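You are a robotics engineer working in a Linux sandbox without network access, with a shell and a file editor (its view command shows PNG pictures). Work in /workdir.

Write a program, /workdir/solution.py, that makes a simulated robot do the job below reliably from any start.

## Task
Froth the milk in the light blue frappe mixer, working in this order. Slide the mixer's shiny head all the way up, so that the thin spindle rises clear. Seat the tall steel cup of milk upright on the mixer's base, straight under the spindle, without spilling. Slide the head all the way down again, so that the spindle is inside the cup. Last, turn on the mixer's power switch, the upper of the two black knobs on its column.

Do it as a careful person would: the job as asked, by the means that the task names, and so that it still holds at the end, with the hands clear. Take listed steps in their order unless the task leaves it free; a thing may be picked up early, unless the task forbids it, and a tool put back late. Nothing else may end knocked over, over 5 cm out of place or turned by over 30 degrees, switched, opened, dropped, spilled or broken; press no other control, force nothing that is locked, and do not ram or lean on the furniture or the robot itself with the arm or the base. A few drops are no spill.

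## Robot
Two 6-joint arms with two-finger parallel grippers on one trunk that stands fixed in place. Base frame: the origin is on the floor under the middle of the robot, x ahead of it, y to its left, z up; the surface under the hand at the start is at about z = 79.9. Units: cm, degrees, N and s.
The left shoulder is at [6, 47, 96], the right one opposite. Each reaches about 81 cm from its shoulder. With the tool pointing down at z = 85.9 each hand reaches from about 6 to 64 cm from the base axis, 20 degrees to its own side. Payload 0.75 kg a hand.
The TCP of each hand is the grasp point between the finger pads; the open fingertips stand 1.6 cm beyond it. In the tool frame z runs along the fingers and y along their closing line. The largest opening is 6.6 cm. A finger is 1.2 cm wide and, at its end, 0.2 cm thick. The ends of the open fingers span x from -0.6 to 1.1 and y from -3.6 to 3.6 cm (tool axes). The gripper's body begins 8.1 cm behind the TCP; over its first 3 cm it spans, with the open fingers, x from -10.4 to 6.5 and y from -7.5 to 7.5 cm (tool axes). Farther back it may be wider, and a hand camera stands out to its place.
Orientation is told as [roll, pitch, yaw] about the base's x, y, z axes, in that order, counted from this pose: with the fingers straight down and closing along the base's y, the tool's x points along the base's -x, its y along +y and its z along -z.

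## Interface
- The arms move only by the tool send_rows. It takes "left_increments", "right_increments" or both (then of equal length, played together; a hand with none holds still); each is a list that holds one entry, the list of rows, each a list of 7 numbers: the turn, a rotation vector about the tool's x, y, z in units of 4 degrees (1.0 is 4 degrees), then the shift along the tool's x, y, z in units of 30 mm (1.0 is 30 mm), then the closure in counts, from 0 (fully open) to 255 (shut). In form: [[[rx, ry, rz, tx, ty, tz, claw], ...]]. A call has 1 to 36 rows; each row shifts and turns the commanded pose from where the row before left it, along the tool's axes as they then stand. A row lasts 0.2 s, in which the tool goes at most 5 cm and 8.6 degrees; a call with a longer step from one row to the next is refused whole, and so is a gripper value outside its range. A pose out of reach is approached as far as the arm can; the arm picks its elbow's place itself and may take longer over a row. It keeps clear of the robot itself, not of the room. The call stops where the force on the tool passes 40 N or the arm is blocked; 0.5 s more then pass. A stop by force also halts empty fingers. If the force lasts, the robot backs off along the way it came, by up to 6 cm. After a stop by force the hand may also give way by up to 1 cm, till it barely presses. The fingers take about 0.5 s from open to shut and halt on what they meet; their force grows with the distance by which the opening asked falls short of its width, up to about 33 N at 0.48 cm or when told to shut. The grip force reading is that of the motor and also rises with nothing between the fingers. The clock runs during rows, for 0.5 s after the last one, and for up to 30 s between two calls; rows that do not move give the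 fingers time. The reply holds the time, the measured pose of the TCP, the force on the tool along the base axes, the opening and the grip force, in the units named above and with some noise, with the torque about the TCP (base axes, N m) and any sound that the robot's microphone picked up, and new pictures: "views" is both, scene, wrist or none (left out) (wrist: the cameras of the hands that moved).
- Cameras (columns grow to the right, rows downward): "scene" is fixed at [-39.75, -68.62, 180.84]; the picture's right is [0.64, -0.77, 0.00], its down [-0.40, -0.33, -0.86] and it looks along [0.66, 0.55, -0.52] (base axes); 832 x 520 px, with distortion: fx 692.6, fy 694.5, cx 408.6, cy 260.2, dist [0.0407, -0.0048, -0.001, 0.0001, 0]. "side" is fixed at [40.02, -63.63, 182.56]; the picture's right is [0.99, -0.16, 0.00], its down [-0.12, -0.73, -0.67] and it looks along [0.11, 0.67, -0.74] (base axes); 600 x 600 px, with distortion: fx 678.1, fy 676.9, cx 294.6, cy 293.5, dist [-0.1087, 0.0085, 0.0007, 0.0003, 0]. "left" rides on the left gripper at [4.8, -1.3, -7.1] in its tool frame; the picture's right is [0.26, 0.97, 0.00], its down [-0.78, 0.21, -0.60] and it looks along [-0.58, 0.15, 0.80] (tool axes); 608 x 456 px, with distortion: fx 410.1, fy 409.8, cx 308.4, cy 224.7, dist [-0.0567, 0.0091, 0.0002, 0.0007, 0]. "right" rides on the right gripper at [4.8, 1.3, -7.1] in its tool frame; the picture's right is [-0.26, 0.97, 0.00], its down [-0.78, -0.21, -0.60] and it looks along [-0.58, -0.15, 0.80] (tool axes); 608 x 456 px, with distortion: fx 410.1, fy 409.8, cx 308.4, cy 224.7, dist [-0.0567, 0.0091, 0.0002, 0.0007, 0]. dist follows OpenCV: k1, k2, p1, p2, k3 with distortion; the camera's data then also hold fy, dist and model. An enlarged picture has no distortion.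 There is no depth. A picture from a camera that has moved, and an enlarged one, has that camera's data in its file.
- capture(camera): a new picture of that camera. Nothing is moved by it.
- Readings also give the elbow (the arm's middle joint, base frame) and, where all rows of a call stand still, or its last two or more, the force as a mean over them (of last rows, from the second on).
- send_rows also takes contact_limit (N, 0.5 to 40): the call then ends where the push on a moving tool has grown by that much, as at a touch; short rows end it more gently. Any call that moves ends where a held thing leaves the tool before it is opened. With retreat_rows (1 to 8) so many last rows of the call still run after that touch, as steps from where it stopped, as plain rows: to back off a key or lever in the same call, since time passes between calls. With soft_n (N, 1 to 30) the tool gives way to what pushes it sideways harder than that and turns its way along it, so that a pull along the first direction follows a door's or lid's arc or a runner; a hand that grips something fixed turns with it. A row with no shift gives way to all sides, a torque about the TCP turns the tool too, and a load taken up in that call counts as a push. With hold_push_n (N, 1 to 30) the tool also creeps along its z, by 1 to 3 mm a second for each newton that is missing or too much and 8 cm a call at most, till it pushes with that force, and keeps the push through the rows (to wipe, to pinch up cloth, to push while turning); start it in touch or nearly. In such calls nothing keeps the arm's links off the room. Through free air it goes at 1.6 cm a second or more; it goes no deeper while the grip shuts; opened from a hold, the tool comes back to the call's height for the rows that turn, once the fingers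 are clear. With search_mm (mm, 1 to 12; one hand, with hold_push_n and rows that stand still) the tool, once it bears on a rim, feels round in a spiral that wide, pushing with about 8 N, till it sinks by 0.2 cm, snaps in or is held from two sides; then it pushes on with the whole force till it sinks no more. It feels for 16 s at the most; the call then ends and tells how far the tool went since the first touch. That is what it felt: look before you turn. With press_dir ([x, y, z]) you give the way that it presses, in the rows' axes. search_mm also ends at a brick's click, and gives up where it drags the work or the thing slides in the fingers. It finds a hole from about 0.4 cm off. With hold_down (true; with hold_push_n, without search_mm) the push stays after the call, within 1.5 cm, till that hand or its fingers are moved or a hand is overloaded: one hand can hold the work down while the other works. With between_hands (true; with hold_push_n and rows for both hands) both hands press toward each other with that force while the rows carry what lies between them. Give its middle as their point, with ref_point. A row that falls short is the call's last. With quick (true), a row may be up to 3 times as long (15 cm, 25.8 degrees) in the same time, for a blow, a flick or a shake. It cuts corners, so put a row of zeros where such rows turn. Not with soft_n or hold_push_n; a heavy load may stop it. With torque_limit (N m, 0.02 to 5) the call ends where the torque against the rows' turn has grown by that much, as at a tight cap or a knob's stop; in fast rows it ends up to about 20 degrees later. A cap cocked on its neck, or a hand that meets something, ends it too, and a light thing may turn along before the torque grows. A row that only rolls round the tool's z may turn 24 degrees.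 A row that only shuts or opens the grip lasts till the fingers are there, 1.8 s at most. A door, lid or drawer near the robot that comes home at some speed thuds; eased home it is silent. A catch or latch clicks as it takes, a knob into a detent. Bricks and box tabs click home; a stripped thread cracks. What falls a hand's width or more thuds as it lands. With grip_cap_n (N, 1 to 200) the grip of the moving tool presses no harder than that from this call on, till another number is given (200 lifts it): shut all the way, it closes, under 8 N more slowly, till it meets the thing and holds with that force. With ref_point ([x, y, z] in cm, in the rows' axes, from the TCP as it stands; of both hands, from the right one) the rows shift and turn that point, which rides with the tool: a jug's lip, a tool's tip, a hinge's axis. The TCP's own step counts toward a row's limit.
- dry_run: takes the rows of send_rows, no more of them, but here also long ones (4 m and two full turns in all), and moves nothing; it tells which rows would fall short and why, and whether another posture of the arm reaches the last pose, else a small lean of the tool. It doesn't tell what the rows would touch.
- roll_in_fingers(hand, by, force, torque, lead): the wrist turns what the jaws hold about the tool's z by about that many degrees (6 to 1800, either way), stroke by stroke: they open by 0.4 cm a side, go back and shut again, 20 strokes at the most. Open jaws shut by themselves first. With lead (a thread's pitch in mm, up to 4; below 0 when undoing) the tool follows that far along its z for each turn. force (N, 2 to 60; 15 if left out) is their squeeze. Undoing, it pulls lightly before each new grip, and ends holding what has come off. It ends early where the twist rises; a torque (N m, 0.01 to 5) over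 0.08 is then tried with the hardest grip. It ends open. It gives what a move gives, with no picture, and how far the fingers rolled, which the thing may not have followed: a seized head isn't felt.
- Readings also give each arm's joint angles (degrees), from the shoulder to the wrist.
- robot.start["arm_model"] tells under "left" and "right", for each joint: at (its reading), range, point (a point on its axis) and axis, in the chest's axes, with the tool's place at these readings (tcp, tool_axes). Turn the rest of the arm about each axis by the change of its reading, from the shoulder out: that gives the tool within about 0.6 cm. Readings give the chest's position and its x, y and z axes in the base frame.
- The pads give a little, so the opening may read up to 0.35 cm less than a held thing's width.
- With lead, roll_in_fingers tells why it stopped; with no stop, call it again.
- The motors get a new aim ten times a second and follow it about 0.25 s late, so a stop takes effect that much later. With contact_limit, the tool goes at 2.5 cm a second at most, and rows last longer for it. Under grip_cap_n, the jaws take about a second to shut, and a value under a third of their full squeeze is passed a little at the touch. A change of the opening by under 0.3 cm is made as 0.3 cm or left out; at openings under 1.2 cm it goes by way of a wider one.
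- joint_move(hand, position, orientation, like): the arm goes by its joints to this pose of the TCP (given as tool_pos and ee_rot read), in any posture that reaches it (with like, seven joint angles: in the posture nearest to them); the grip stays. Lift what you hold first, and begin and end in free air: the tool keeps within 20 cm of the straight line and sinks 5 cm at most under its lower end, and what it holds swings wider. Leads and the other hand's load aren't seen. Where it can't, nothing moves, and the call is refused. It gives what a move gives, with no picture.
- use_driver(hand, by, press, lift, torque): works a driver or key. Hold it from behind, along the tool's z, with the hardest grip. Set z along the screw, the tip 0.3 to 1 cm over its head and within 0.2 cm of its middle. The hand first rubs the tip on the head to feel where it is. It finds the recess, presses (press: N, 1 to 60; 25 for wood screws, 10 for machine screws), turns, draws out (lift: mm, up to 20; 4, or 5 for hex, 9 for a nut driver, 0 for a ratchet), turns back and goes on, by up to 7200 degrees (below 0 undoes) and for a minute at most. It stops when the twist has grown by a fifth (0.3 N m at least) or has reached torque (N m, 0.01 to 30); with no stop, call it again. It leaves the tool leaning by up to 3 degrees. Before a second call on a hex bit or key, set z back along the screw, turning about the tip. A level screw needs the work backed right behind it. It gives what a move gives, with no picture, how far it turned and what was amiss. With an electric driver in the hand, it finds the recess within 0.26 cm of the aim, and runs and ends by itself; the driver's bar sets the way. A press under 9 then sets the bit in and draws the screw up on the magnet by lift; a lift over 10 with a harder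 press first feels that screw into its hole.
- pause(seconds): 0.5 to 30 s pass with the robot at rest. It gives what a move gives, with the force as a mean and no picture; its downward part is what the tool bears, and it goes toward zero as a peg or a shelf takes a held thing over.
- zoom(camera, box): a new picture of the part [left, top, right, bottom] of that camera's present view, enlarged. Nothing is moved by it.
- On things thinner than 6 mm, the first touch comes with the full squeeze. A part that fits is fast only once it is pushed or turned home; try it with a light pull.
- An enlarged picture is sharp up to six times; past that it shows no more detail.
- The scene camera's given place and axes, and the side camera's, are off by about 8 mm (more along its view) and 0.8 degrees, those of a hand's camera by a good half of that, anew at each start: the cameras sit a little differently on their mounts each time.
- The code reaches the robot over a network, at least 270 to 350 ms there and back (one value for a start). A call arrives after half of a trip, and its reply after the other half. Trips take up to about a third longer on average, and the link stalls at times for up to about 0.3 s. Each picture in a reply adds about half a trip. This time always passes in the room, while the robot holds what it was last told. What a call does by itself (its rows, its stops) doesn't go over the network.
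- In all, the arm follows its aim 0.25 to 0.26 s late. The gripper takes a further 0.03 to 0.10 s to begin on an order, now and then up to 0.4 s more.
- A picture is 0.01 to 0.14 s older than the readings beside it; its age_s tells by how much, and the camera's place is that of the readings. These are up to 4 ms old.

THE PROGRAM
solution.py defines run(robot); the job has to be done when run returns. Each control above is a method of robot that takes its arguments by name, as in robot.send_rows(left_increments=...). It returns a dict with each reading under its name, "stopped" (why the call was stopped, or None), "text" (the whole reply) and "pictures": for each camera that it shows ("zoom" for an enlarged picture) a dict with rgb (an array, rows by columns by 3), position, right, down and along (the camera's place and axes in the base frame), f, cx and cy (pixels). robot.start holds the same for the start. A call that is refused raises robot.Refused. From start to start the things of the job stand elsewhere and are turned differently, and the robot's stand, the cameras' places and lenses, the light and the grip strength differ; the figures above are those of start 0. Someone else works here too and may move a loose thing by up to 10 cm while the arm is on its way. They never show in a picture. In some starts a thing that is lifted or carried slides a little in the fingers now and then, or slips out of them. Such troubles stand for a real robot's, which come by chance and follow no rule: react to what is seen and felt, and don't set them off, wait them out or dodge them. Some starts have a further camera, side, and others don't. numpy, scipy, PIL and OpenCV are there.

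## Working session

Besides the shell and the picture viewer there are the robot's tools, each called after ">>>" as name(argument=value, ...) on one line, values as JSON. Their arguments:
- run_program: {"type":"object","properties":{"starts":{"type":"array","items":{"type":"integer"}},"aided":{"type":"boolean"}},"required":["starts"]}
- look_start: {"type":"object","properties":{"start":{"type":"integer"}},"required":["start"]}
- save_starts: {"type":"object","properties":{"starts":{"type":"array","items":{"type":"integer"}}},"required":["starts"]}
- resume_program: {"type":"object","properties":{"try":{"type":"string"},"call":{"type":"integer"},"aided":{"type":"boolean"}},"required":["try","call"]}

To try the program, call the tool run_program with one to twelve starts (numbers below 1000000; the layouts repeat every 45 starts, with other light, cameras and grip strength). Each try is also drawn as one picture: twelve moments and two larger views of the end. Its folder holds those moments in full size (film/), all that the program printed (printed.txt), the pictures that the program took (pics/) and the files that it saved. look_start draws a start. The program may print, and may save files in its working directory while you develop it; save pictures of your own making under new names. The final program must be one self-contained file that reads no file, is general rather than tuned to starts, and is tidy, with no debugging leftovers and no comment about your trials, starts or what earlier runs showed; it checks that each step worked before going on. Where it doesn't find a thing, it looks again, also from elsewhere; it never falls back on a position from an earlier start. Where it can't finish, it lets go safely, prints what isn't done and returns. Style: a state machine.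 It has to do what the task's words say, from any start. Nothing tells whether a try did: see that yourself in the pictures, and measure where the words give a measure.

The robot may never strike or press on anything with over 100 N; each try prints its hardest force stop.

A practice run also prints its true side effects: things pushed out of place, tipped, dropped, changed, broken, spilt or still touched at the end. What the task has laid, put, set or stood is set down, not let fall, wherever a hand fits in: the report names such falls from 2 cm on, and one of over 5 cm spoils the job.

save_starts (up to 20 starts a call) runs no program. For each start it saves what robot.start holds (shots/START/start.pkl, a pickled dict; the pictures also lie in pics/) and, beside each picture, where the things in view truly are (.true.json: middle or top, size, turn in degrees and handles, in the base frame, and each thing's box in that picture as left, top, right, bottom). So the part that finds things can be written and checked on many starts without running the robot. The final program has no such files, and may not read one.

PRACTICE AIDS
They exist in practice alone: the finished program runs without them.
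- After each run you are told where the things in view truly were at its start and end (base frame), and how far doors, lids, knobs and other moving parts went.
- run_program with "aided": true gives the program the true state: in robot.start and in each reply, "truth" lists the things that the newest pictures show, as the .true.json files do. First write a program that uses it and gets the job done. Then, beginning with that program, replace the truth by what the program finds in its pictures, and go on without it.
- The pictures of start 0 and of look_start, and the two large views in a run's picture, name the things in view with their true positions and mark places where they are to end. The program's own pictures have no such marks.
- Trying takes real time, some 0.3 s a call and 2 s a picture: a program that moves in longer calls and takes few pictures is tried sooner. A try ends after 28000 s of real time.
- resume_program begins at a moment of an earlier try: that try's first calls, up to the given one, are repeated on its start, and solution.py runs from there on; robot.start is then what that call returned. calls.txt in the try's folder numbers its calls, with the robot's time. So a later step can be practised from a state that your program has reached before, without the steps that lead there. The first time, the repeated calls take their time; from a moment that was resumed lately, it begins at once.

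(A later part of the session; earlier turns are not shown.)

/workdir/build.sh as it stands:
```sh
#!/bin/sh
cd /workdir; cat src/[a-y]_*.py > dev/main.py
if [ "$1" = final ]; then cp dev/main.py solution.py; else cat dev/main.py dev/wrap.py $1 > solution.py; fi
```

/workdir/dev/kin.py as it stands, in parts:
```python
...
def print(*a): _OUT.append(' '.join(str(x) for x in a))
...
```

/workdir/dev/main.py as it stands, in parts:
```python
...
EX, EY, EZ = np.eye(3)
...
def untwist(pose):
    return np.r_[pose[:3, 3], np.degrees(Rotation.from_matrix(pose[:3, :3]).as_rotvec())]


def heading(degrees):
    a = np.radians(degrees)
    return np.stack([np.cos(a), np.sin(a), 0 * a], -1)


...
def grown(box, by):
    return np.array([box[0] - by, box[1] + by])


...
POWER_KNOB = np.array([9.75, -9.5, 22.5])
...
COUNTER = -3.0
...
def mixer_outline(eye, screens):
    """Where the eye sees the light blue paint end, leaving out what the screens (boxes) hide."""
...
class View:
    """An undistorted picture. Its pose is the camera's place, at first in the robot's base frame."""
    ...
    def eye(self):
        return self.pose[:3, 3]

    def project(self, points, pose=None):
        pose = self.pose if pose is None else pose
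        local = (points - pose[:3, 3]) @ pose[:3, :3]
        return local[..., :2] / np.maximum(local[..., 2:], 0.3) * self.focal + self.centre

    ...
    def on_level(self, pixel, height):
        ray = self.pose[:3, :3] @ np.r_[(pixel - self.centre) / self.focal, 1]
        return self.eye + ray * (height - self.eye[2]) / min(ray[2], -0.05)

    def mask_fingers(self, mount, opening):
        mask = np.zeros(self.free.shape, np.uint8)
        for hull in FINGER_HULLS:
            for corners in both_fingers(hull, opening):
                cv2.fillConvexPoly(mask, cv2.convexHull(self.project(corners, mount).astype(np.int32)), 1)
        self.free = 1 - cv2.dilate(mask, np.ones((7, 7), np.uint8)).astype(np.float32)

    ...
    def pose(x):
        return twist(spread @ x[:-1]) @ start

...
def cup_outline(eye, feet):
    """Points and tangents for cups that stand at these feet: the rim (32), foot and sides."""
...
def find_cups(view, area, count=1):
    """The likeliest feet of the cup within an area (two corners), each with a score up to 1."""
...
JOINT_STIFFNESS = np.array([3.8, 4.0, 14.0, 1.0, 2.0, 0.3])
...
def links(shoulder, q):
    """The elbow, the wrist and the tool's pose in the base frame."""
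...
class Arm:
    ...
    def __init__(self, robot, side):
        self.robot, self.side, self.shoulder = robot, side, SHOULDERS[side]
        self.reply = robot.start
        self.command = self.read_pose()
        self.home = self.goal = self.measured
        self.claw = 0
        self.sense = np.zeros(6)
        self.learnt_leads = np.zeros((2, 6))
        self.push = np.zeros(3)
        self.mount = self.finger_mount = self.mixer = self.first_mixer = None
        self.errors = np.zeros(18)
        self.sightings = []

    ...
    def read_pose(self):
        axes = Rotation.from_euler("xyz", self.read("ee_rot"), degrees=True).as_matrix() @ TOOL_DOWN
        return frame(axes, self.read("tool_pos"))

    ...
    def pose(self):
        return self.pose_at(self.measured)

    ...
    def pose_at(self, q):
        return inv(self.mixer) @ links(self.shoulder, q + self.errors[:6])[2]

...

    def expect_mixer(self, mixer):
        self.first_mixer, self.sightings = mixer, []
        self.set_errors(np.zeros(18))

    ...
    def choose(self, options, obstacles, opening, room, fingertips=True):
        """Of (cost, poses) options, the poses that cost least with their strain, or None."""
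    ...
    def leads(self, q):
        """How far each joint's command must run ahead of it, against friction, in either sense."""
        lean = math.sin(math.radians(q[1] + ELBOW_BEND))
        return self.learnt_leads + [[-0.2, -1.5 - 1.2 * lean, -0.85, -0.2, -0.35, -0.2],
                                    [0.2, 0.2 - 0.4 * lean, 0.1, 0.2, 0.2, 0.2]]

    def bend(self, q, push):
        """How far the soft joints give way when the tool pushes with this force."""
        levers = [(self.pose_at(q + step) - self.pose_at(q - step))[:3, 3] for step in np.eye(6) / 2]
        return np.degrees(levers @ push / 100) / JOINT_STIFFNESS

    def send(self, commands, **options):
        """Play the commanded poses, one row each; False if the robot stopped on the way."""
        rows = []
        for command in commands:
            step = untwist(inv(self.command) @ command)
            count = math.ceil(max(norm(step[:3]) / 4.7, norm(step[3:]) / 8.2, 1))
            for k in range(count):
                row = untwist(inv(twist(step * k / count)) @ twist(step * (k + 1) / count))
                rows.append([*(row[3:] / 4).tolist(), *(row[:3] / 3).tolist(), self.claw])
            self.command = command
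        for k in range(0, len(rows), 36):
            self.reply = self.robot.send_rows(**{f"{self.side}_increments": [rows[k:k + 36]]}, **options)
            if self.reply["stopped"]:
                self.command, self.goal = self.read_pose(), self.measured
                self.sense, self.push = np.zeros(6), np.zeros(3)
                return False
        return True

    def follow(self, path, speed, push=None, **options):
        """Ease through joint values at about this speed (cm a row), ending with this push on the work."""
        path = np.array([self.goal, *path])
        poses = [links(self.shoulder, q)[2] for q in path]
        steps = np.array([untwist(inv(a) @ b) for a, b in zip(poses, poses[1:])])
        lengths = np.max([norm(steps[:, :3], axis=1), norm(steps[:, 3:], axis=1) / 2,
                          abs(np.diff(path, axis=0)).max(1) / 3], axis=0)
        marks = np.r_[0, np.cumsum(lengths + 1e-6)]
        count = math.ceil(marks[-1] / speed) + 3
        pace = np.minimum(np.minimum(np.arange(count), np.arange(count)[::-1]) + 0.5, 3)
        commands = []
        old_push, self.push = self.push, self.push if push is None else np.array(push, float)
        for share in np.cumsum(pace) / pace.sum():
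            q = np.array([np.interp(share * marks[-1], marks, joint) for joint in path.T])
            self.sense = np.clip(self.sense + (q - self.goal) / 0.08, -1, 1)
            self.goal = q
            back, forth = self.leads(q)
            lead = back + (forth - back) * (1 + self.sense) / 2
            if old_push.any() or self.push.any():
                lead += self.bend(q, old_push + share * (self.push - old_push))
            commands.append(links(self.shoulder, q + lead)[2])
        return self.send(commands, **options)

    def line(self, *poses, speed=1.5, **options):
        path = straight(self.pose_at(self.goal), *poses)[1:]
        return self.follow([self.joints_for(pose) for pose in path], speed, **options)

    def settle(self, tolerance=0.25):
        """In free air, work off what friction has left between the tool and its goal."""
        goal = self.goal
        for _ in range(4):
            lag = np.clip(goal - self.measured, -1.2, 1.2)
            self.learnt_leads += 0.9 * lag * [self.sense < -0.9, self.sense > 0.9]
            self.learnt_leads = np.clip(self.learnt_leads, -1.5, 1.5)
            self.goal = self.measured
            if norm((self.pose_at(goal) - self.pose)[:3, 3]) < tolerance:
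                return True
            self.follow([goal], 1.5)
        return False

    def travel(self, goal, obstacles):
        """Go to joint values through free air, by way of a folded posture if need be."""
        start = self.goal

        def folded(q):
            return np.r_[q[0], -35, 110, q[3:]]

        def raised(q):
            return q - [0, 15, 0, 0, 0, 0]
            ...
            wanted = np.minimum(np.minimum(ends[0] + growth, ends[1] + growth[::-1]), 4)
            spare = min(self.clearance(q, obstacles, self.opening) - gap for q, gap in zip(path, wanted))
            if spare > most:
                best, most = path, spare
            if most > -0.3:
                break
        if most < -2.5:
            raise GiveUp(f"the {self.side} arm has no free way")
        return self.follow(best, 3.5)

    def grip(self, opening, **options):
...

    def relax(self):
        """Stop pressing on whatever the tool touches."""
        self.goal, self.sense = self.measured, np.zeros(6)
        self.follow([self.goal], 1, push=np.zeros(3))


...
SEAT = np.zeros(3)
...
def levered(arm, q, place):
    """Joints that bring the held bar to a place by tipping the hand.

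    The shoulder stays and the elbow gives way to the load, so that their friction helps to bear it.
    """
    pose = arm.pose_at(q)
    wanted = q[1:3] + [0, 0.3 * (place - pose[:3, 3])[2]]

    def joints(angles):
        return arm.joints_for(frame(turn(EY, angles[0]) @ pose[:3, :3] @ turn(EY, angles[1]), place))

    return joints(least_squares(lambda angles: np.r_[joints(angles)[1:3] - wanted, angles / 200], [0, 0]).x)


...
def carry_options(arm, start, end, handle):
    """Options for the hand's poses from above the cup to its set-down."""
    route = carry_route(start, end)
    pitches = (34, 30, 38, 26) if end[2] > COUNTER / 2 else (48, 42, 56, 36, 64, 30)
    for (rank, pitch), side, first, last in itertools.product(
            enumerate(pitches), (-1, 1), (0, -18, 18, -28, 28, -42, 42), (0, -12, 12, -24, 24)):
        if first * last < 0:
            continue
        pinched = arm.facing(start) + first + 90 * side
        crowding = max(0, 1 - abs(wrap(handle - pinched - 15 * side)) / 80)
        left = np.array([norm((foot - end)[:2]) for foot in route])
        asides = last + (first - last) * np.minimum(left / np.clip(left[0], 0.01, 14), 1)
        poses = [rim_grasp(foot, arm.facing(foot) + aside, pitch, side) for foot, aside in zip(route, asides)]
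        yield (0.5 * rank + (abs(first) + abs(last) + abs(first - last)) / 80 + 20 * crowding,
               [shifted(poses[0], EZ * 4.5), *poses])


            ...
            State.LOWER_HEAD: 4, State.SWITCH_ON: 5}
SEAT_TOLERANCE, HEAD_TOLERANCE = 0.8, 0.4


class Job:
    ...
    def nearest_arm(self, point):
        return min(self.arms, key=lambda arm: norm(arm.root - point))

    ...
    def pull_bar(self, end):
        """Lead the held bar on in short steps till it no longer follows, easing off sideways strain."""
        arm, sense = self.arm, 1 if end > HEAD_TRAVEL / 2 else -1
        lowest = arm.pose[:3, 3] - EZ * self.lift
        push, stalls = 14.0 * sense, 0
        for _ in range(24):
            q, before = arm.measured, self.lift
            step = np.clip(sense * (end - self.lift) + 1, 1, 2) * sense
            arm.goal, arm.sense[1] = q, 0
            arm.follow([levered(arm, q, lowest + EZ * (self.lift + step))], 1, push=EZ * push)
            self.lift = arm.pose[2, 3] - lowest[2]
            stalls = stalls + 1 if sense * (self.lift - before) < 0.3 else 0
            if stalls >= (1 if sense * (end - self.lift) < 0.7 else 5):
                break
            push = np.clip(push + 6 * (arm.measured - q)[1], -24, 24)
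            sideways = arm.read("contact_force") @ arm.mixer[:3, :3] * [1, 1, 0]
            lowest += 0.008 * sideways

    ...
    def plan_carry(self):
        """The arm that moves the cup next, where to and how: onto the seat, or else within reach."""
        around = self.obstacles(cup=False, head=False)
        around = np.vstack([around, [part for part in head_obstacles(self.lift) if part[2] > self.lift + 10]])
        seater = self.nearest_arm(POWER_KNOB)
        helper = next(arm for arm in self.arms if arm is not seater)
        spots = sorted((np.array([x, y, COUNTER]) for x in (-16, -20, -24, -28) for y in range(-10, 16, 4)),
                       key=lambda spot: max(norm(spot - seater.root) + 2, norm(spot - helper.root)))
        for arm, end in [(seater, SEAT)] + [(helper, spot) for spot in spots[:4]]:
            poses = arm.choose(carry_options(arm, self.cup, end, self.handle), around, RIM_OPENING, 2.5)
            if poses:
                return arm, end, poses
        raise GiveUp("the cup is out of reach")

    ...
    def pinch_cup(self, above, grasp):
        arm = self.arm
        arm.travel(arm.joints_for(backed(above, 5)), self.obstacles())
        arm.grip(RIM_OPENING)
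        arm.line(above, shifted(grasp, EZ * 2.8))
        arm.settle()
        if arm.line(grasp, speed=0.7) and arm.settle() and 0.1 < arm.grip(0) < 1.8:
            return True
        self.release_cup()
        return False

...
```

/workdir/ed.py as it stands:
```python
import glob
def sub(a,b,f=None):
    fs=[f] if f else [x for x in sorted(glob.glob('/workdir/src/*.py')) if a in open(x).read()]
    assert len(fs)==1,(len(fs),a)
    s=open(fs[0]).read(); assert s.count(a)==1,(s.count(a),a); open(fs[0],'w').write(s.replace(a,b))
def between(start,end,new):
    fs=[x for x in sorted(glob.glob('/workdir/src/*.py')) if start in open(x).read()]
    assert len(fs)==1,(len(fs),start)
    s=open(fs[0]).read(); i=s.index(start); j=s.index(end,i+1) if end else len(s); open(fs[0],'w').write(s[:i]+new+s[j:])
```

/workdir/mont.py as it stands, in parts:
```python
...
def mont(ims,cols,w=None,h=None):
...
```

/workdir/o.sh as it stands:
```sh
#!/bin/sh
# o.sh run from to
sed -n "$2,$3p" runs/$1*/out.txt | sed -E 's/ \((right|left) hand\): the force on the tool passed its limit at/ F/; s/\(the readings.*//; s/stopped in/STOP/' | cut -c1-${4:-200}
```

```bash
cd /workdir && python3 - <<'E'
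from ed import *
sub('[0, 0.3 * (place','[0, 0.12 * (place')
sub('''        self.command = self.read_pose()
        self.home''','''        self.home''')
sub('''        self.push = np.zeros(3)
        self.mount''','''        self.trim, self.push = np.zeros(6), np.zeros(3)
        self.command = links(self.shoulder, self.home + self.leads(self.home)[1] * [0, 1, 1, 0, 0, 0])[2]
        self.mount''')
sub('''[[-0.2, -1.5 - 1.2 * lean, -0.85, -0.2, -0.35, -0.2],
                                    [0.2, 0.2 - 0.4 * lean, 0.1, 0.2, 0.2, 0.2]]''','''[[-0.2, -1.75 - 1.35 * lean, -1.0, -0.2, -0.3, -0.2],
                                    [0.2, 0.05 - 0.55 * lean, -0.2, 0.2, 0.1, 0.2]]''')
between('    def bend(','    def send(','''    def levers(self, q):
        """For each joint, the tool's shift and turn (in its own axes) for one degree."""
        return np.array([untwist(inv(self.pose_at(q)) @ self.pose_at(q + step)) for step in np.eye(6) / 10]) * 10

    def bend(self, q, push):
        """How far the soft joints give way when the tool pushes with this force."""
        return np.degrees(self.levers(q)[:, :3] @ (push @ self.pose_at(q)[:3, :3]) / 100) / JOINT_STIFFNESS

''')
sub('''                self.command, self.goal = self.read_pose(), self.measured
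                self.sense, self.push = np.zeros(6), np.zeros(3)
''','''                self.command, self.push = self.read_pose(), np.zeros(3)
                self.rest()
''')
sub('''            lead = back + (forth''','''            lead = self.trim + back + (forth''')
between('    def settle(','    def travel(','''    def settle(self, tolerance=0.2):
        """Work off what friction has left between the tool and its goal, sparing the sticky shoulder."""
        weights, reluctance = np.repeat([1, 0.1], 3), np.diag([0.1, 20, 0.1, 0.05, 0.05, 0.05])
        for _ in range(5):
            miss = untwist(inv(self.pose) @ self.pose_at(self.goal))
            if not tolerance < norm(miss[:3]) < 2.5:
                break
            step = np.linalg.lstsq(np.vstack([(self.levers(self.goal) * weights).T, reluctance]),
                                   np.r_[miss * weights, np.zeros(6)], rcond=None)[0]
            self.trim += step
            self.sense = np.clip(self.sense + step / 0.25, -1, 1)
            self.follow([self.goal], 1)
        return norm((self.pose - self.pose_at(self.goal))[:3, 3]) < 2 * tolerance

''')
sub('''        return self.follow(best, 3.5)
''','''        self.trim = np.zeros(6)
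        arrived = self.follow(best, 3.5)
        moved = self.sense * (abs(goal - start) > 3)
        self.learnt_leads += 0.4 * np.clip(self.goal - self.measured, -1, 1) * [moved < -0.9, moved > 0.9]
        return arrived
''')
between('    def relax(',None,'''    def rest(self):
        """Take the place where the tool is for its goal."""
        self.goal, self.sense, self.trim = self.measured, np.zeros(6), np.zeros(6)

    def relax(self):
        """Stop pressing on whatever the tool touches."""
        self.rest()
        self.follow([self.goal], 1, push=np.zeros(3))


''')
sub('''            arm.goal, arm.sense[1] = q, 0
''','''            arm.rest()
''')
sub("pitches = (34, 30, 38, 26) if end[2] > COUNTER / 2 else (48, 42, 56, 36, 64, 30)","pitches = (41, 38, 35, 32) if end[2] > COUNTER / 2 else (48, 42, 56, 37, 64, 32)")
between('        seater = self.nearest_arm(POWER_KNOB)','            poses = arm.choose(carry_options','''        carrier, seater = self.nearest_arm(self.cup), self.nearest_arm(SEAT)
        spots = sorted((np.array([x, y, COUNTER]) for x in (-16, -20, -24, -28) for y in range(-10, 16, 4)),
                       key=lambda spot: max(seater.distance(spot) + 3, carrier.distance(spot)))
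        moves = [(arm, SEAT) for arm in (seater, carrier)
                 if all(arm.distance(place) < EASY_REACH or arm is self.nearest_arm(place) for place in (self.cup, SEAT))]
        for arm, end in moves + [(carrier, spot) for spot in spots[:6]]:
''')
sub('key=lambda arm: norm(arm.root - point))','key=lambda arm: arm.distance(point))')
sub('''    def expect_mixer(''','''    def distance(self, point):
        return norm((point - self.root)[:2])

    def expect_mixer(''')
sub('SEAT_TOLERANCE, HEAD_TOLERANCE = 0.8, 0.4','SEAT_TOLERANCE, HEAD_TOLERANCE = 0.8, 0.4\nEASY_REACH = 71.5')
sub('''        if arm.line(grasp, speed=0.7) and arm.settle() and 0.1''','''        if arm.line(grasp, speed=0.7) and arm.pose[2, 3] < grasp[2, 3] + 0.9 and 0.1''')
E
./build.sh
```

```text
(no output)
```

>>> run_program(starts=[7], aided=true)

```text
start 7: the program ran to its end; ended at 413 s after 197 calls; force stops 27, the hardest at 68 N; side effects: none; picture: runs/017_start7/film.png
truly, at the start (base frame, cm): mixer head middle [65.8, -13.2, 107.2], slid to 12.0 (shut 0.0, open 12.0); tall mixer cup middle [57.8, 13.2, 86.1], turned 166.0 degrees; mixer cup stand top [64.8, -13.2, 83.4], turned -94.0 degrees; power switch of the frappe mixer middle [73.0, -23.2, 105.8], turned to 0.0 degrees (shut 0.0, open 90.0); still water key middle [52.1, -45.4, 114.8], slid to -0.0 (shut 0.0, open 0.4); sparkling water key middle [51.5, -55.4, 114.8], slid to -0.0 (shut 0.0, open 0.4); juicer cover middle [57.0, 43.2, 117.8], turned to 0.0 degrees (shut 0.0, open 95.0); juicer start key middle [56.8, 40.5, 132.4], slid to -0.0 (shut 0.0, open 0.4); power switch of the orange juicer middle [55.4, 29.6, 132.4], turned to 90.0 degrees (shut 0.0, open 90.0); left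 squeezing drum middle [67.5, 49.8, 119.4], turned to -0.0 degrees (shut 0.0, open 360.0); right squeezing drum middle [66.5, 35.8, 119.4], turned to -0.0 degrees (shut 0.0, open 360.0); white-lidded ginseng canister middle [40.6, 74.6, 88.5], turned -94.0 degrees; peel drawer middle [64.1, 53.0, 88.8], slid to 0.0 (shut 0.0, open 11.0)
truly, at the end (base frame, cm): mixer head middle [65.8, -13.2, 119.2], slid to 0.07 (shut 0.0, open 12.0); tall mixer cup middle [68.6, -11.9, 89.1], turned -152.0 degrees; mixer cup stand top [64.8, -13.2, 83.4], turned -94.0 degrees; power switch of the frappe mixer middle [73.0, -23.2, 105.8], turned to 0.0 degrees (shut 0.0, open 90.0); still water key middle [52.1, -45.4, 114.8], slid to -0.0 (shut 0.0, open 0.4); sparkling water key middle [51.5, -55.4, 114.8], slid to -0.0 (shut 0.0, open 0.4); juicer cover middle [57.0, 43.2, 117.8], turned to 0.0 degrees (shut 0.0, open 95.0); juicer start key middle [56.8, 40.5, 132.4], slid to -0.0 (shut 0.0, open 0.4); power switch of the orange juicer middle [55.4, 29.6, 132.4], turned to 90.0 degrees (shut 0.0, open 90.0); left squeezing drum middle [67.5, 49.8, 119.4], turned to -0.0 degrees (shut 0.0, open 360.0); right squeezing drum middle [66.5, 35.8, 119.4], turned to -0.0 degrees (shut 0.0, open 360.0); white-lidded ginseng canister middle [40.6, 74.6, 88.5], turned -94.0 degrees; peel drawer middle [64.1, 53.0, 88.8], slid to 0.0 (shut 0.0, open 11.0)
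truly, parts that move: mixer head slides from 0 (shut) to 120 (open) mm: 120 at the start, -0 to 120 on the way, 0.7 at the end; power switch of the frappe mixer turns from 0 (shut) to 90 (open) degrees: 0 at the start, 0 to 0 on the way, 0 at the end; still water key slides from 0 (shut) to 4 (open) mm: -0 at the start, -0 to -0 on the way, -0 at the end; sparkling water key slides from 0 (shut) to 4 (open) mm: -0 at the start, -0 to -0 on the way, -0 at the end; juicer cover turns from 0 (shut) to 95 (open) degrees: 0 at the start, 0 to 0 on the way, 0 at the end; juicer start key slides from 0 (shut) to 4 (open) mm: -0 at the start, -0 to -0 on the way, -0 at the end; power switch of the orange juicer turns from 0 (shut) to 90 (open) degrees: 90 at the start, 90 to 90 on the way, 90 at the end; left squeezing drum turns from 0 (shut) to 360 (open) degrees: -0 at the start, -0 to -0 on the way, -0 at the end
Could not seat the cup: it kept failing. Not done: seat the cup, lower the head, turn on the power.
[1, 1, 1, 13, 0, 0, 0] stops 27
```

```bash
cd /workdir && ./o.sh 017 16 130 | sed -E 's/ K0.0//; s/ H12.0//'
```

```text
33.3 r pull_bar<slide_head [-8.9 0.5 25. ] e [-0. -0. -1.3] F [4 -3 -20] w 1.17 q [47 24 75 -63 50 -9] C[-10.4 26.2 -3.1] t0 h-10 H0.7
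35.5 r pull_bar<slide_head [-8.9 0.5 26.2] e [-0.1 -0.1 -0.8] F [5 -4 -22] w 1.14 q [48 24 76 -70 51 -3] C[-10.4 26.2 -3.1] t0 h-10 H1.8
37.8 r pull_bar<slide_head [-8.8 0.5 27.5] e [-0.1 -0. -0.7] F [7 2 -17] w 1.14 q [48 24 76 -77 52 2] C[-10.4 26.2 -3.1] t0 h-10 H3.1
40.1 r pull_bar<slide_head [-8.8 0.5 28.7] e [-0.1 -0. -0.8] F [-1 -4 -19] w 1.14 q [49 24 77 -82 53 6] C[-10.4 26.2 -3.1] t0 h-10 H4.4
42.3 r pull_bar<slide_head [-8.8 0.5 29.9] e [-0.1 -0. -0.8] F [7 5 -16] w 1.14 q [49 24 77 -88 55 10] C[-10.4 26.2 -3.1] t0 h-10 H5.6
44.6 r pull_bar<slide_head [-8.8 0.4 30.8] e [-0.1 -0.1 -1.1] F [2 3 -17] w 1.12 q [49 24 78 -94 55 14] C[-10.4 26.2 -3.1] t0 h-10 H6.6
46.9 r pull_bar<slide_head [-8.8 0.4 31.6] e [-0.1 -0.1 -1.2] F [-3 -4 -20] w 1.12 q [49 24 80 -100 56 18] C[-10.4 26.2 -3.1] t0 h-10 H7.4
49.2 r pull_bar<slide_head [-8.7 0.5 32.6] e [-0.1 -0. -1.1] F [-1 0 -19] w 1.12 q [48 24 80 -105 57 22] C[-10.4 26.2 -3.1] t0 h-10 H8.4
51.5 r pull_bar<slide_head [-8.7 0.5 33.6] e [-0. -0. -1.] F [-8 -6 -20] w 1.12 q [48 24 81 -111 57 26] C[-10.4 26.2 -3.1] t0 h-10 H9.4
53.8 r pull_bar<slide_head [-8.7 0.5 34.6] e [0. 0. -0.9] F [1 3 -17] w 1.12 q [47 24 82 -117 58 30] C[-10.4 26.2 -3.1] t0 h-10 H10.4
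56.0 r pull_bar<slide_head [-8.7 0.4 35.6] e [0.1 -0. -1.1] F [0 2 -18] w 1.1 q [46 24 83 -123 59 34] C[-10.4 26.2 -3.1] t0 h-10 H11.4
58.3 r pull_bar<slide_head [-8.6 0.4 36.2] e [0.1 -0. -1.1] F [-3 0 -20] w 1.1 q [45 24 84 -129 59 38] C[-10.4 26.2 -3.1] t0 h-10
60.4 r pull_bar<slide_head [-8.6 0.4 36.3] e [0.2 -0. -1.1] F [-3 -1 -20] w 1.1 q [45 24 85 -132 60 39] C[-10.4 26.2 -3.1] t0 h-10
62.0 r relax<slide_head [-8.6 0.4 36.2] e [0. -0. -0.] F [0 0 -3] w 1.1 q [45 24 85 -132 60 39] C[-10.4 26.2 -3.1] t0 h-10
63.7 r grip<slide_head [-8.5 0.3 36.1] e [0.1 -0.1 -0.2] F [-2 -1 -4] w 4.4 q [45 24 85 -131 60 39] C[-10.4 26.2 -3.1] t0 h-10
66.1 r line<slide_head [-14.5 -0.6 33.2] e [0.3 -0.1 0. ] F [12 12 -3] w 4.4 q [50 19 99 -130 70 41] C[-10.4 26.2 -3.1] t0 h-10
71.8 r travel<look_at [-25. -11.9 30.5] e [0. 0.1 0.2] F [-8 -5 -6] w 4.4 q [37 -18 105 -5 50 13] C[-10.4 26.2 -3.1] t0 h-10
73.4 r grip<look_at [-25. -11.9 30.5] e [0.1 0.1 0.2] F [-8 -4 -5] w 6.6 q [37 -18 105 -5 50 13] C[-10.4 26.2 -3.1] t0 h-10
look 5 r 5 dq [0.7 0.1 0. -3.8 -0. 0.7] off [-0.06 -0.07 0.09]
lift 0.62 12.15
== RAISE_HEAD -> FIND_CUP
cups 0.72 [-10.08 26.16 -2.99] 0.45 [13.64 -18.63 -3.01] 0.34 [-7.44 44.17 -3. ]
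cups 0.86 [-10.43 26.24 -2.75]
handle 348 4.8
== FIND_CUP -> MOVE_CUP
79.1 r travel<withdraw [-32.6 -36.4 33. ] e [-0. 0. 0.3] F [2 1 -7] w 6.6 q [0 -20 91 0 109 0] C[-10.4 26.2 -3.1] t0 h-10
83.2 l travel<look_at [-29.5 18.1 30.2] e [-0.2 -0.1 0.5] F [-8 14 -8] w 6.6 q [-55 8 73 7 64 -11] C[-10.4 26.2 -3.1] t0 h-10
look 6 l 1 dq [-0.1 0.1 0.1 0.4 1.9 1.8] off [0.13 0.02 0.34]
86.6 l travel<look_at [-25.6 9. 27.2] e [-0.1 0. 0.3] F [-10 16 -6] w 6.6 q [-56 18 70 0 43 -44] C[-10.4 26.2 -3.1] t0 h-10
look 7 l 2 dq [0.1 0. 0.1 1.1 0.4 1.5] off [-0.09 -0.23 -0.26]
90.9 l travel<look_at [-16. 23.2 24.8] e [-0. -0.1 0.4] F [16 -15 4] w 6.6 q [-39 16 72 -1 49 44] C[-10.4 26.2 -3.1] t0 h-10
look 8 l 3 dq [0. -0. 0.1 1. 0.9 1.4] off [0.08 0.05 0.16]
94.2 l travel<look_at [-17.3 10.8 20.5] e [0. 0. 0.3] F [-13 17 -3] w 6.6 q [-50 29 62 4 43 -9] C[-10.4 26.2 -3.1] t0 h-10
look 9 l 4 dq [-0.1 0.1 0.1 1.3 0.9 1.1] off [-0.21 -0.13 0.1 ]
97.5 l travel<look_at [-22.2 29.7 15.7] e [0.1 -0.1 0.4] F [15 -12 1] w 6.6 q [-37 13 87 0 60 -5] C[-10.4 26.2 -3.1] t0 h-10
look 10 l 5 dq [-0.1 0. 0.1 1.2 1. 1.1] off [-0.08 -0.12 0.06]
cups 0.83 [-10.88 26.15 -3.15]
handle 315 -1.3
100.7 l travel<pinch_cup [-14.9 24.7 16.5] e [0. 0.1 0.2] F [-12 10 0] w 6.6 q [-38 18 87 4 33 -9] C[-10.4 26.2 -3.1] t0 h-10
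102.3 l grip<pinch_cup [-14.9 24.6 16.6] e [0.1 0. 0.3] F [-8 8 1] w 2.79 q [-38 18 87 4 32 -9] C[-10.4 26.2 -3.1] t0 h-10
104.8 l line<pinch_cup [-11.7 23. 11.1] e [0.3 0.1 0.2] F [-3 1 4] w 2.79 q [-37 27 83 5 27 -10] C[-10.4 26.2 -3.1] t0 h-10
106.4 l settle<pinch_cup [-12. 23.1 10.9] e [0.1 0.2 -0. ] F [1 -1 3] w 2.79 q [-38 27 83 5 27 -9] C[-10.4 26.2 -3.1] t0 h-10
108.9 l line<pinch_cup [-12. 23. 8.2] e [0. 0.1 0.1] F [3 0 8] w 2.79 q [-38 29 85 6 23 -11] C[-10.4 26.2 -3.1] t0 h-10
110.5 l grip<pinch_cup [-12. 23. 8.2] e [0. 0. 0.1] F [-1 1 7] w 0.55 q [-38 29 85 6 23 -11] C[-9.9 25.8 -2.9] t3 h-17
112.4 l line<carry_cup [-12.2 23.1 8.5] e [-0.2 0.1 -0.9] F [4 -1 -13] w 0.55 q [-38 29 84 5 25 -10] C[-10.1 26. -2.6] t4 h-18
114.0 l settle<carry_cup [-11.9 22.9 9.4] e [0.1 -0.1 0. ] F [0 -1 -12] w 0.55 q [-38 29 82 5 27 -10] C[-9.8 25.9 -1.6] t4 h-17
119.7 l line<carry_cup [-29.4 7. 9.7] e [0.3 -0. 0.3] F [-6 18 -3] w 0.55 q [-64 27 86 27 30 -42] C[-26.8 9.9 -1.2] t5 h-27
121.4 l settle<carry_cup [-29.7 7. 9.3] e [0. -0.1 -0.1] F [2 -2 4] w 0.55 q [-64 27 86 27 29 -41] C[-27. 9.8 -1.6] t5 h-28
123.6 l line<carry_cup [-29.7 6.9 8.3] e [0. -0.2 0.5] F [2 -2 6] w 0.55 q [-64 28 87 29 27 -43] C[-27. 9.7 -2.7] t5 h-28
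125.5 l line<carry_cup [-29.7 6.8 8.3] e [0. -0.3 1. ] F [-1 -1 9] w 0.53 q [-64 28 87 30 26 -44] C[-26.9 9.5 -2.7] t5 h-29
127.1 l line<carry_cup [-29.6 6.7 8.3] e [0.1 -0.4 1.5] F [0 -1 12] w 0.53 q [-64 28 88 30 26 -44] C[-26.9 9.4 -2.7] t6 h-29
129.4 l grip<release_cup [-29.6 6.7 8.3] e [0.1 -0.4 1.5] F [-1 5 -1] w 2.02 q [-64 28 88 30 26 -44] C[-26.8 9.5 -3.1] t0 h-29
132.3 l line<release_cup [-31.9 8.9 10.8] e [0.1 -0.2 0.5] F [8 -17 -3] w 2.02 q [-66 21 93 30 28 -44] C[-27.2 9.5 -3.1] t0 h-32
134.5 l line<release_cup [-37.2 13.4 13.4] e [0.1 -0.2 0.6] F [8 -15 -3] w 2.02 q [-70 8 108 35 29 -52] C[-27.2 9.5 -3.1] t0 h-32
== MOVE_CUP -> MOVE_CUP
139.4 l travel<withdraw [-39.4 57.5 32.3] e [0. -0.2 0.3] F [3 -2 -7] w 2.02 q [-1 -20 91 0 109 -1] C[-27.2 9.5 -3.1] t0 h-32
143.5 r travel<look_at [-36.2 0.5 14.7] e [0.4 -0. 0.1] F [1 0 6] w 6.6 q [57 4 103 2 55 4] C[-27.2 9.5 -3.1] t0 h-32
look 11 r 5 dq [0.7 0.1 0. -3.8 -0. 0.7] off [0. 0. 0.]
cups 0.77 [-26.95 9.74 -2.99]
handle 327 7.6
147.0 r travel<pinch_cup [-31.5 10.1 15.9] e [0. -0.2 -0. ] F [-4 -12 0] w 6.6 q [65 13 100 -44 31 64] C[-27.2 9.5 -3.1] t0 h-32
148.8 r grip<pinch_cup [-31.5 10.1 15.9] e [0. -0.1 0. ] F [-4 -10 1] w 2.79 q [66 13 100 -44 31 64] C[-27.2 9.5 -3.1] t0 h-32
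151.3 r line<pinch_cup [-28.5 12.6 10.9] e [0.1 -0.1 -0. ] F [0 2 6] w 2.79 q [63 22 96 -49 26 69] C[-27.2 9.5 -3.1] t0 h-32
153.7 r line<pinch_cup [-28.5 12.5 8.1] e [0.1 -0.2 -0. ] F [-1 1 5] w 2.79 q [63 25 98 -58 24 78] C[-27.2 9.5 -3.1] t0 h-32
156.0 r grip<pinch_cup [-28.7 12.6 8.1] e [-0. -0.1 0. ] F [-1 -3 7] w 0.99 q [63 25 98 -58 24 78] C[-27.3 9.7 -2.9] t2 h-30
157.8 r line<carry_cup [-28.5 12.5 8.7] e [0.1 -0.2 -0.7] F [1 1 -13] w 0.4 q [63 24 97 -55 25 75] C[-25.2 10. -1.2] t19 h-14
159.5 r settle<carry_cup [-28.6 12.8 9.3] e [0. 0.1 -0.1] F [2 2 -11] w 0.4 q [63 24 96 -53 26 74] C[-25.3 10.4 -0.8] t19 h-14
163.6 r line<carry_cup [-15.4 5.4 9.8] e [-0. 0.1 0.4] F [-10 -11 -2] w 0.4 q [48 27 90 -50 27 69] C[-12.8 2.2 -0.2] t20 h-28
165.2 r settle<carry_cup [-15.4 5.3 9.4] e [-0. -0. -0.] F [-1 1 3] w 0.4 q [48 27 91 -49 26 68] C[-12.8 2.1 -0.7] t19 h-28
167.3 r line<carry_cup [-15.2 5.2 12.2] e [0.1 -0.1 -0.5] F [2 1 -13] w 0.4 q [48 25 89 -43 29 61] C[-12.7 1.9 2.1] t19 h-28
169.0 r settle<carry_cup [-15.5 5.4 12.6] e [-0.1 0.1 -0.1] F [2 2 -12] w 0.4 q [48 25 88 -42 30 61] C[-12.9 2.3 2.5] t19 h-29
171.4 r line<carry_cup [-11. 3.6 13.1] e [-0.1 0.3 0.4] F [-10 -8 -2] w 0.4 q [42 27 84 -34 27 48] C[-8.3 0.5 3. ] t19 h-28
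173.1 r settle<carry_cup [-11. 3.4 12.6] e [-0.1 0.1 -0.1] F [0 1 2] w 0.4 q [42 27 84 -34 27 48] C[-8.3 0.2 2.6] t19 h-27
175.5 r line<carry_cup [-6.7 3.3 11.7] e [-0.1 0.1 0.1] F [-16 -11 -2] w 0.4 q [37 33 76 -21 25 30] C[-3.8 0.3 1.6] t19 h-24
178.4 r line<carry_cup [-1.6 3.2 11.5] e [-0.2 0.1 -0.1] F [-21 -13 -3] w 0.4 q [32 41 62 -2 29 7] C[1.5 0.5 1.4] t18 h-19
180.3 r line<carry_cup [-1.5 3.3 11.4] e [-0.1 0.2 0.5] F [-7 -2 6] w 0.4 q [32 41 63 -1 28 6] C[1.6 0.7 1.4] t19 h-19
182.1 r line<carry_cup [-1.4 3.4 11.3] e [-0.1 0.3 1. ] F [3 3 11] w 0.4 q [32 41 63 -1 27 6] C[1.6 0.7 1.4] t19 h-19
184.0 r line<carry_cup [-1.4 3.5 11.3] e [-0.1 0.3 1.6] F [1 1 15] w 0.4 q [32 41 63 -1 27 6] C[1.6 0.7 1.4] t19 h-19
185.6 r grip<release_cup [-1.6 3.9 11.1] e [-0.3 0.8 1.3] F [-4 1 9] w 1.96 q [33 41 63 -2 26 6] C[1.7 0.6 1.4] t20 h-22
188.5 r line<release_cup [-4. 1.7 13.4] e [-0.1 0.2 0.2] F [20 11 -2] w 2.0 q [33 33 72 -2 26 7] C[0.1 2.4 -0.1] t0 h20
190.7 r line<release_cup [-9.7 -2.2 15.9] e [-0. 0.1 0.2] F [16 9 0] w 2.0 q [33 19 91 -4 22 8] C[0.1 2.4 -0.1] t0 h20
== MOVE_CUP -> MOVE_CUP
193.0 r travel<look_at [-12.8 -4.9 15.5] e [0.1 -0.1 0.3] F [-16 -8 -4] w 2.0 q [32 19 82 2 50 4] C[0.1 2.4 -0.1] t0 h20
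194.8 r grip<look_at [-12.8 -4.9 15.6] e [0.1 -0.1 0.3] F [-13 -8 -2] w 6.58 q [32 19 83 2 50 4] C[0.1 2.4 -0.1] t0 h20
look 12 r 6 dq [0.7 0.2 -0. -3.8 -0.1 0.8] off [-0.01 0.11 -0.09]
cups 0.84 [0.49 2.55 -0.18]
handle 0 0.0
198.4 r travel<pinch_cup [-3.8 4.7 18.4] e [0.2 -0. 0.2] F [-15 -12 0] w 6.58 q [40 36 63 -40 35 54] C[0.1 2.4 -0.1] t0 h20
200.1 r grip<pinch_cup [-3.8 4.7 18.5] e [0.2 0. 0.2] F [-7 -6 2] w 2.77 q [40 36 63 -41 35 54] C[0.1 2.4 -0.1] t0 h20
202.6 r line<pinch_cup [0.2 5.8 14.2] e [0.1 -0.1 0.3] F [1 2 5] w 2.77 q [38 47 51 -38 34 51] C[0.1 2.4 -0.1] t0 h20
204.2 r settle<pinch_cup [0.1 6. 13.8] e [0. 0. -0.1] F [0 2 5] w 2.77 q [38 47 52 -38 34 51] C[0.1 2.4 -0.1] t0 h20
206.5 r line<pinch_cup [0.2 5.7 11.4] e [0.1 -0.2 0.3] F [2 2 8] w 2.77 q [38 48 54 -42 31 55] C[0.1 2.4 -0.1] t0 h20
208.1 r grip<pinch_cup [0.3 5.7 11.5] e [0.2 -0.2 0.4] F [8 7 9] w 1.17 q [38 48 54 -42 31 56] C[0.3 2.8 -0.1] t1 h24
209.8 r line<carry_cup [0. 5.8 11.6] e [-0.1 -0.1 -0.1] F [-1 0 -7] w 1.08 q [38 48 54 -42 31 56] C[0.3 3. 0.1] t2 h26
212.0 r line<carry_cup [-0.1 3.6 11.8] e [-0.2 0.2 0.1] F [10 7 -4] w 0.81 q [39 46 57 -49 36 66] C[0.5 0.4 0.4] t6 h26
213.9 r line<carry_cup [-0.1 3.8 11.8] e [-0.2 0.4 1. ] F [0 2 10] w 0.81 q [39 46 58 -50 35 68] C[0.7 0.5 0.5] t8 h27
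215.7 r line<carry_cup [-0. 4. 11.8] e [-0.1 0.6 1.9] F [-1 3 15] w 0.79 q [39 46 58 -52 34 69] C[0.9 0.7 0.6] t9 h28
217.6 r line<carry_cup [0. 4.2 11.7] e [-0. 0.8 2.8] F [5 8 20] w 0.79 q [39 46 58 -54 33 70] C[1. 0.8 0.8] t10 h28
219.2 r grip<release_cup [0. 4.2 11.8] e [-0. 0.8 2.9] F [-7 -3 15] w 1.98 q [39 46 58 -54 33 71] C[1.1 0.5 0.6] t9 h28
222.1 r line<release_cup [-3. 2.9 12. ] e [-0.1 -0.1 -0.4] F [19 14 -4] w 2.0 q [40 40 67 -55 35 73] C[0.2 0.5 1.1] t16 h29
224.3 r line<release_cup [-9.9 1.9 14.5] e [-0.1 0.1 -0.4] F [14 13 -3] w 2.0 q [46 28 84 -61 37 84] C[2.3 0.7 -0.1] t0 h31
== MOVE_CUP -> MOVE_CUP
228.2 r travel<look_at [-12.4 -4.3 15.4] e [0.1 0. 0.1] F [-14 -8 -5] w 2.0 q [32 21 80 2 51 4] C[2.3 0.7 -0.1] t0 h31
230.1 r grip<look_at [-12.3 -4.3 15.4] e [0.1 -0. 0.1] F [-15 -8 -4] w 6.6 q [32 21 80 2 51 4] C[2.3 0.7 -0.1] t0 h31
look 13 r 7 dq [0.7 0.2 -0.1 -3.9 -0.1 0.8] off [0.02 0.03 -0.07]
cups 0.79 [2.86 0.82 -0.27]
handle 333 0.4
233.4 r travel<pinch_cup [-4.7 0. 16.9] e [0. 0. 0.] F [-4 -4 -1] w 6.6 q [26 29 73 37 32 -45] C[2.3 0.7 -0.1] t0 h31 STOP row 8 F 48 N 
235.0 r grip<pinch_cup [-4.9 0.1 16.9] e [-0.2 0.1 0. ] F [-4 -6 -1] w 2.79 q [26 29 74 36 33 -43] C[2.3 0.7 -0.1] t0 h31
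236.7 r line<pinch_cup [-4.5 -0.2 16.6] e [0. 0. 0.] F [-7 -6 2] w 2.79 q [26 29 73 34 32 -44] C[2.3 0.7 -0.1] t0 h31 STOP row 3 F 58 N 
238.6 r line<pinch_cup [-4.1 0.1 16.7] e [0. 0. 0.] F [-7 -6 -3] w 2.79 q [25 30 73 39 31 -49] C[2.3 0.7 -0.1] t0 h31 STOP row 6 F 45 N 
240.2 r grip<release_cup [-4. 0.1 16.7] e [0. -0. -0.] F [-5 -8 -1] w 2.0 q [25 30 73 39 30 -49] C[2.3 0.7 -0.1] t0 h31
243.1 r line<release_cup [-6.2 -1.9 19.2] e [-0.2 0.3 -1. ] F [23 13 -9] w 2.0 q [24 23 79 39 33 -47] C[2.3 0.7 -0.1] t0 h31
245.4 r line<release_cup [-10.5 -7.6 23.6] e [-0.2 0.1 0.9] F [16 7 1] w 2.0 q [20 9 93 44 34 -54] C[2.3 0.7 -0.1] t0 h31
== MOVE_CUP -> MOVE_CUP
```

```bash
cd /workdir && cat > vw.py <<'E'
import sys,pickle; sys.path.insert(0,'dev')
from main import *
from mont import mont,lab
np.set_printoptions(suppress=True,linewidth=200,precision=2)
import glob
def views(run):
    return {e['n']:e for e in pickle.load(open(glob.glob(f'runs/{run}*')[0]+'/log.pkl','rb')) if e['tag']=='view'}
def mk(e):
    v=View(e['pic']); v.mask_fingers(e['mount'],e['w']); v.pose=e['pose']; return v
def draw(v,im,P,c):
    for p in v.project(np.array(P,float)): cv2.circle(im,tuple(int(x*16) for x in np.clip(p,-99,2000)),16,c,-1,cv2.LINE_AA,4)
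if __name__=='__main__':
    V=views(sys.argv[1]); ims=[]
    for n in map(int,sys.argv[2:]):
        v=mk(V[n]); im=np.ascontiguousarray(v.rgb[...,::-1].astype(np.uint8))
        draw(v,im,mixer_outline(v.eye,V[n]['screens'])[0],(0,0,255))
        c=v.on_level(v.centre,9)
        s,f=find_cups(v,grown([c[:2]]*2,12))[0]; print(n,s,f)
        draw(v,im,cup_outline(v.eye,f[None])[0][0],(0,255,0)); draw(v,im,1.2*heading(np.arange(0,360,30))+13*EZ,(255,0,0))
        ims.append(im)
    cv2.imwrite('v/a.jpg',mont(ims,2,608,456))
E
cat mont.py; python3 vw.py 017 10 11 12 13
```

```text
import cv2,sys,numpy as np
def mont(ims,cols,w=None,h=None):
    if w is None: h,w=ims[0].shape[:2]
    out=[]
    for im in ims:
        s=min(w/im.shape[1],h/im.shape[0])
        r=cv2.resize(im,(int(im.shape[1]*s),int(im.shape[0]*s)),interpolation=cv2.INTER_AREA if s<1 else cv2.INTER_CUBIC)
        c=np.zeros((h,w,3),np.uint8); c[:r.shape[0],:r.shape[1]]=r if r.ndim==3 else r[...,None]
        out.append(c)
    while len(out)%cols: out.append(np.zeros((h,w,3),np.uint8))
    return np.vstack([np.hstack(out[i:i+cols]) for i in range(0,len(out),cols)])
def lab(im,t):
    im=im.copy(); cv2.putText(im,str(t),(5,22),cv2.FONT_HERSHEY_SIMPLEX,0.7,(0,0,0),4); cv2.putText(im,str(t),(5,22),cv2.FONT_HERSHEY_SIMPLEX,0.7,(0,255,255),2); return im
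if __name__=='__main__':
    out=sys.argv[1]; cols=int(sys.argv[2]); w=int(sys.argv[3]); h=int(sys.argv[4])
    cv2.imwrite(out,mont([lab(cv2.imread(f),f[-28:]) for f in sys.argv[5:]],cols,w,h))
10 0.8309594513937557 [-10.89  26.15  -3.15]
11 0.7663676587941669 [-26.94   9.76  -3.  ]
12 0.8358890173481536 [ 0.52  2.57 -0.19]
13 0.7883707447234546 [ 2.85  0.81 -0.27]
```

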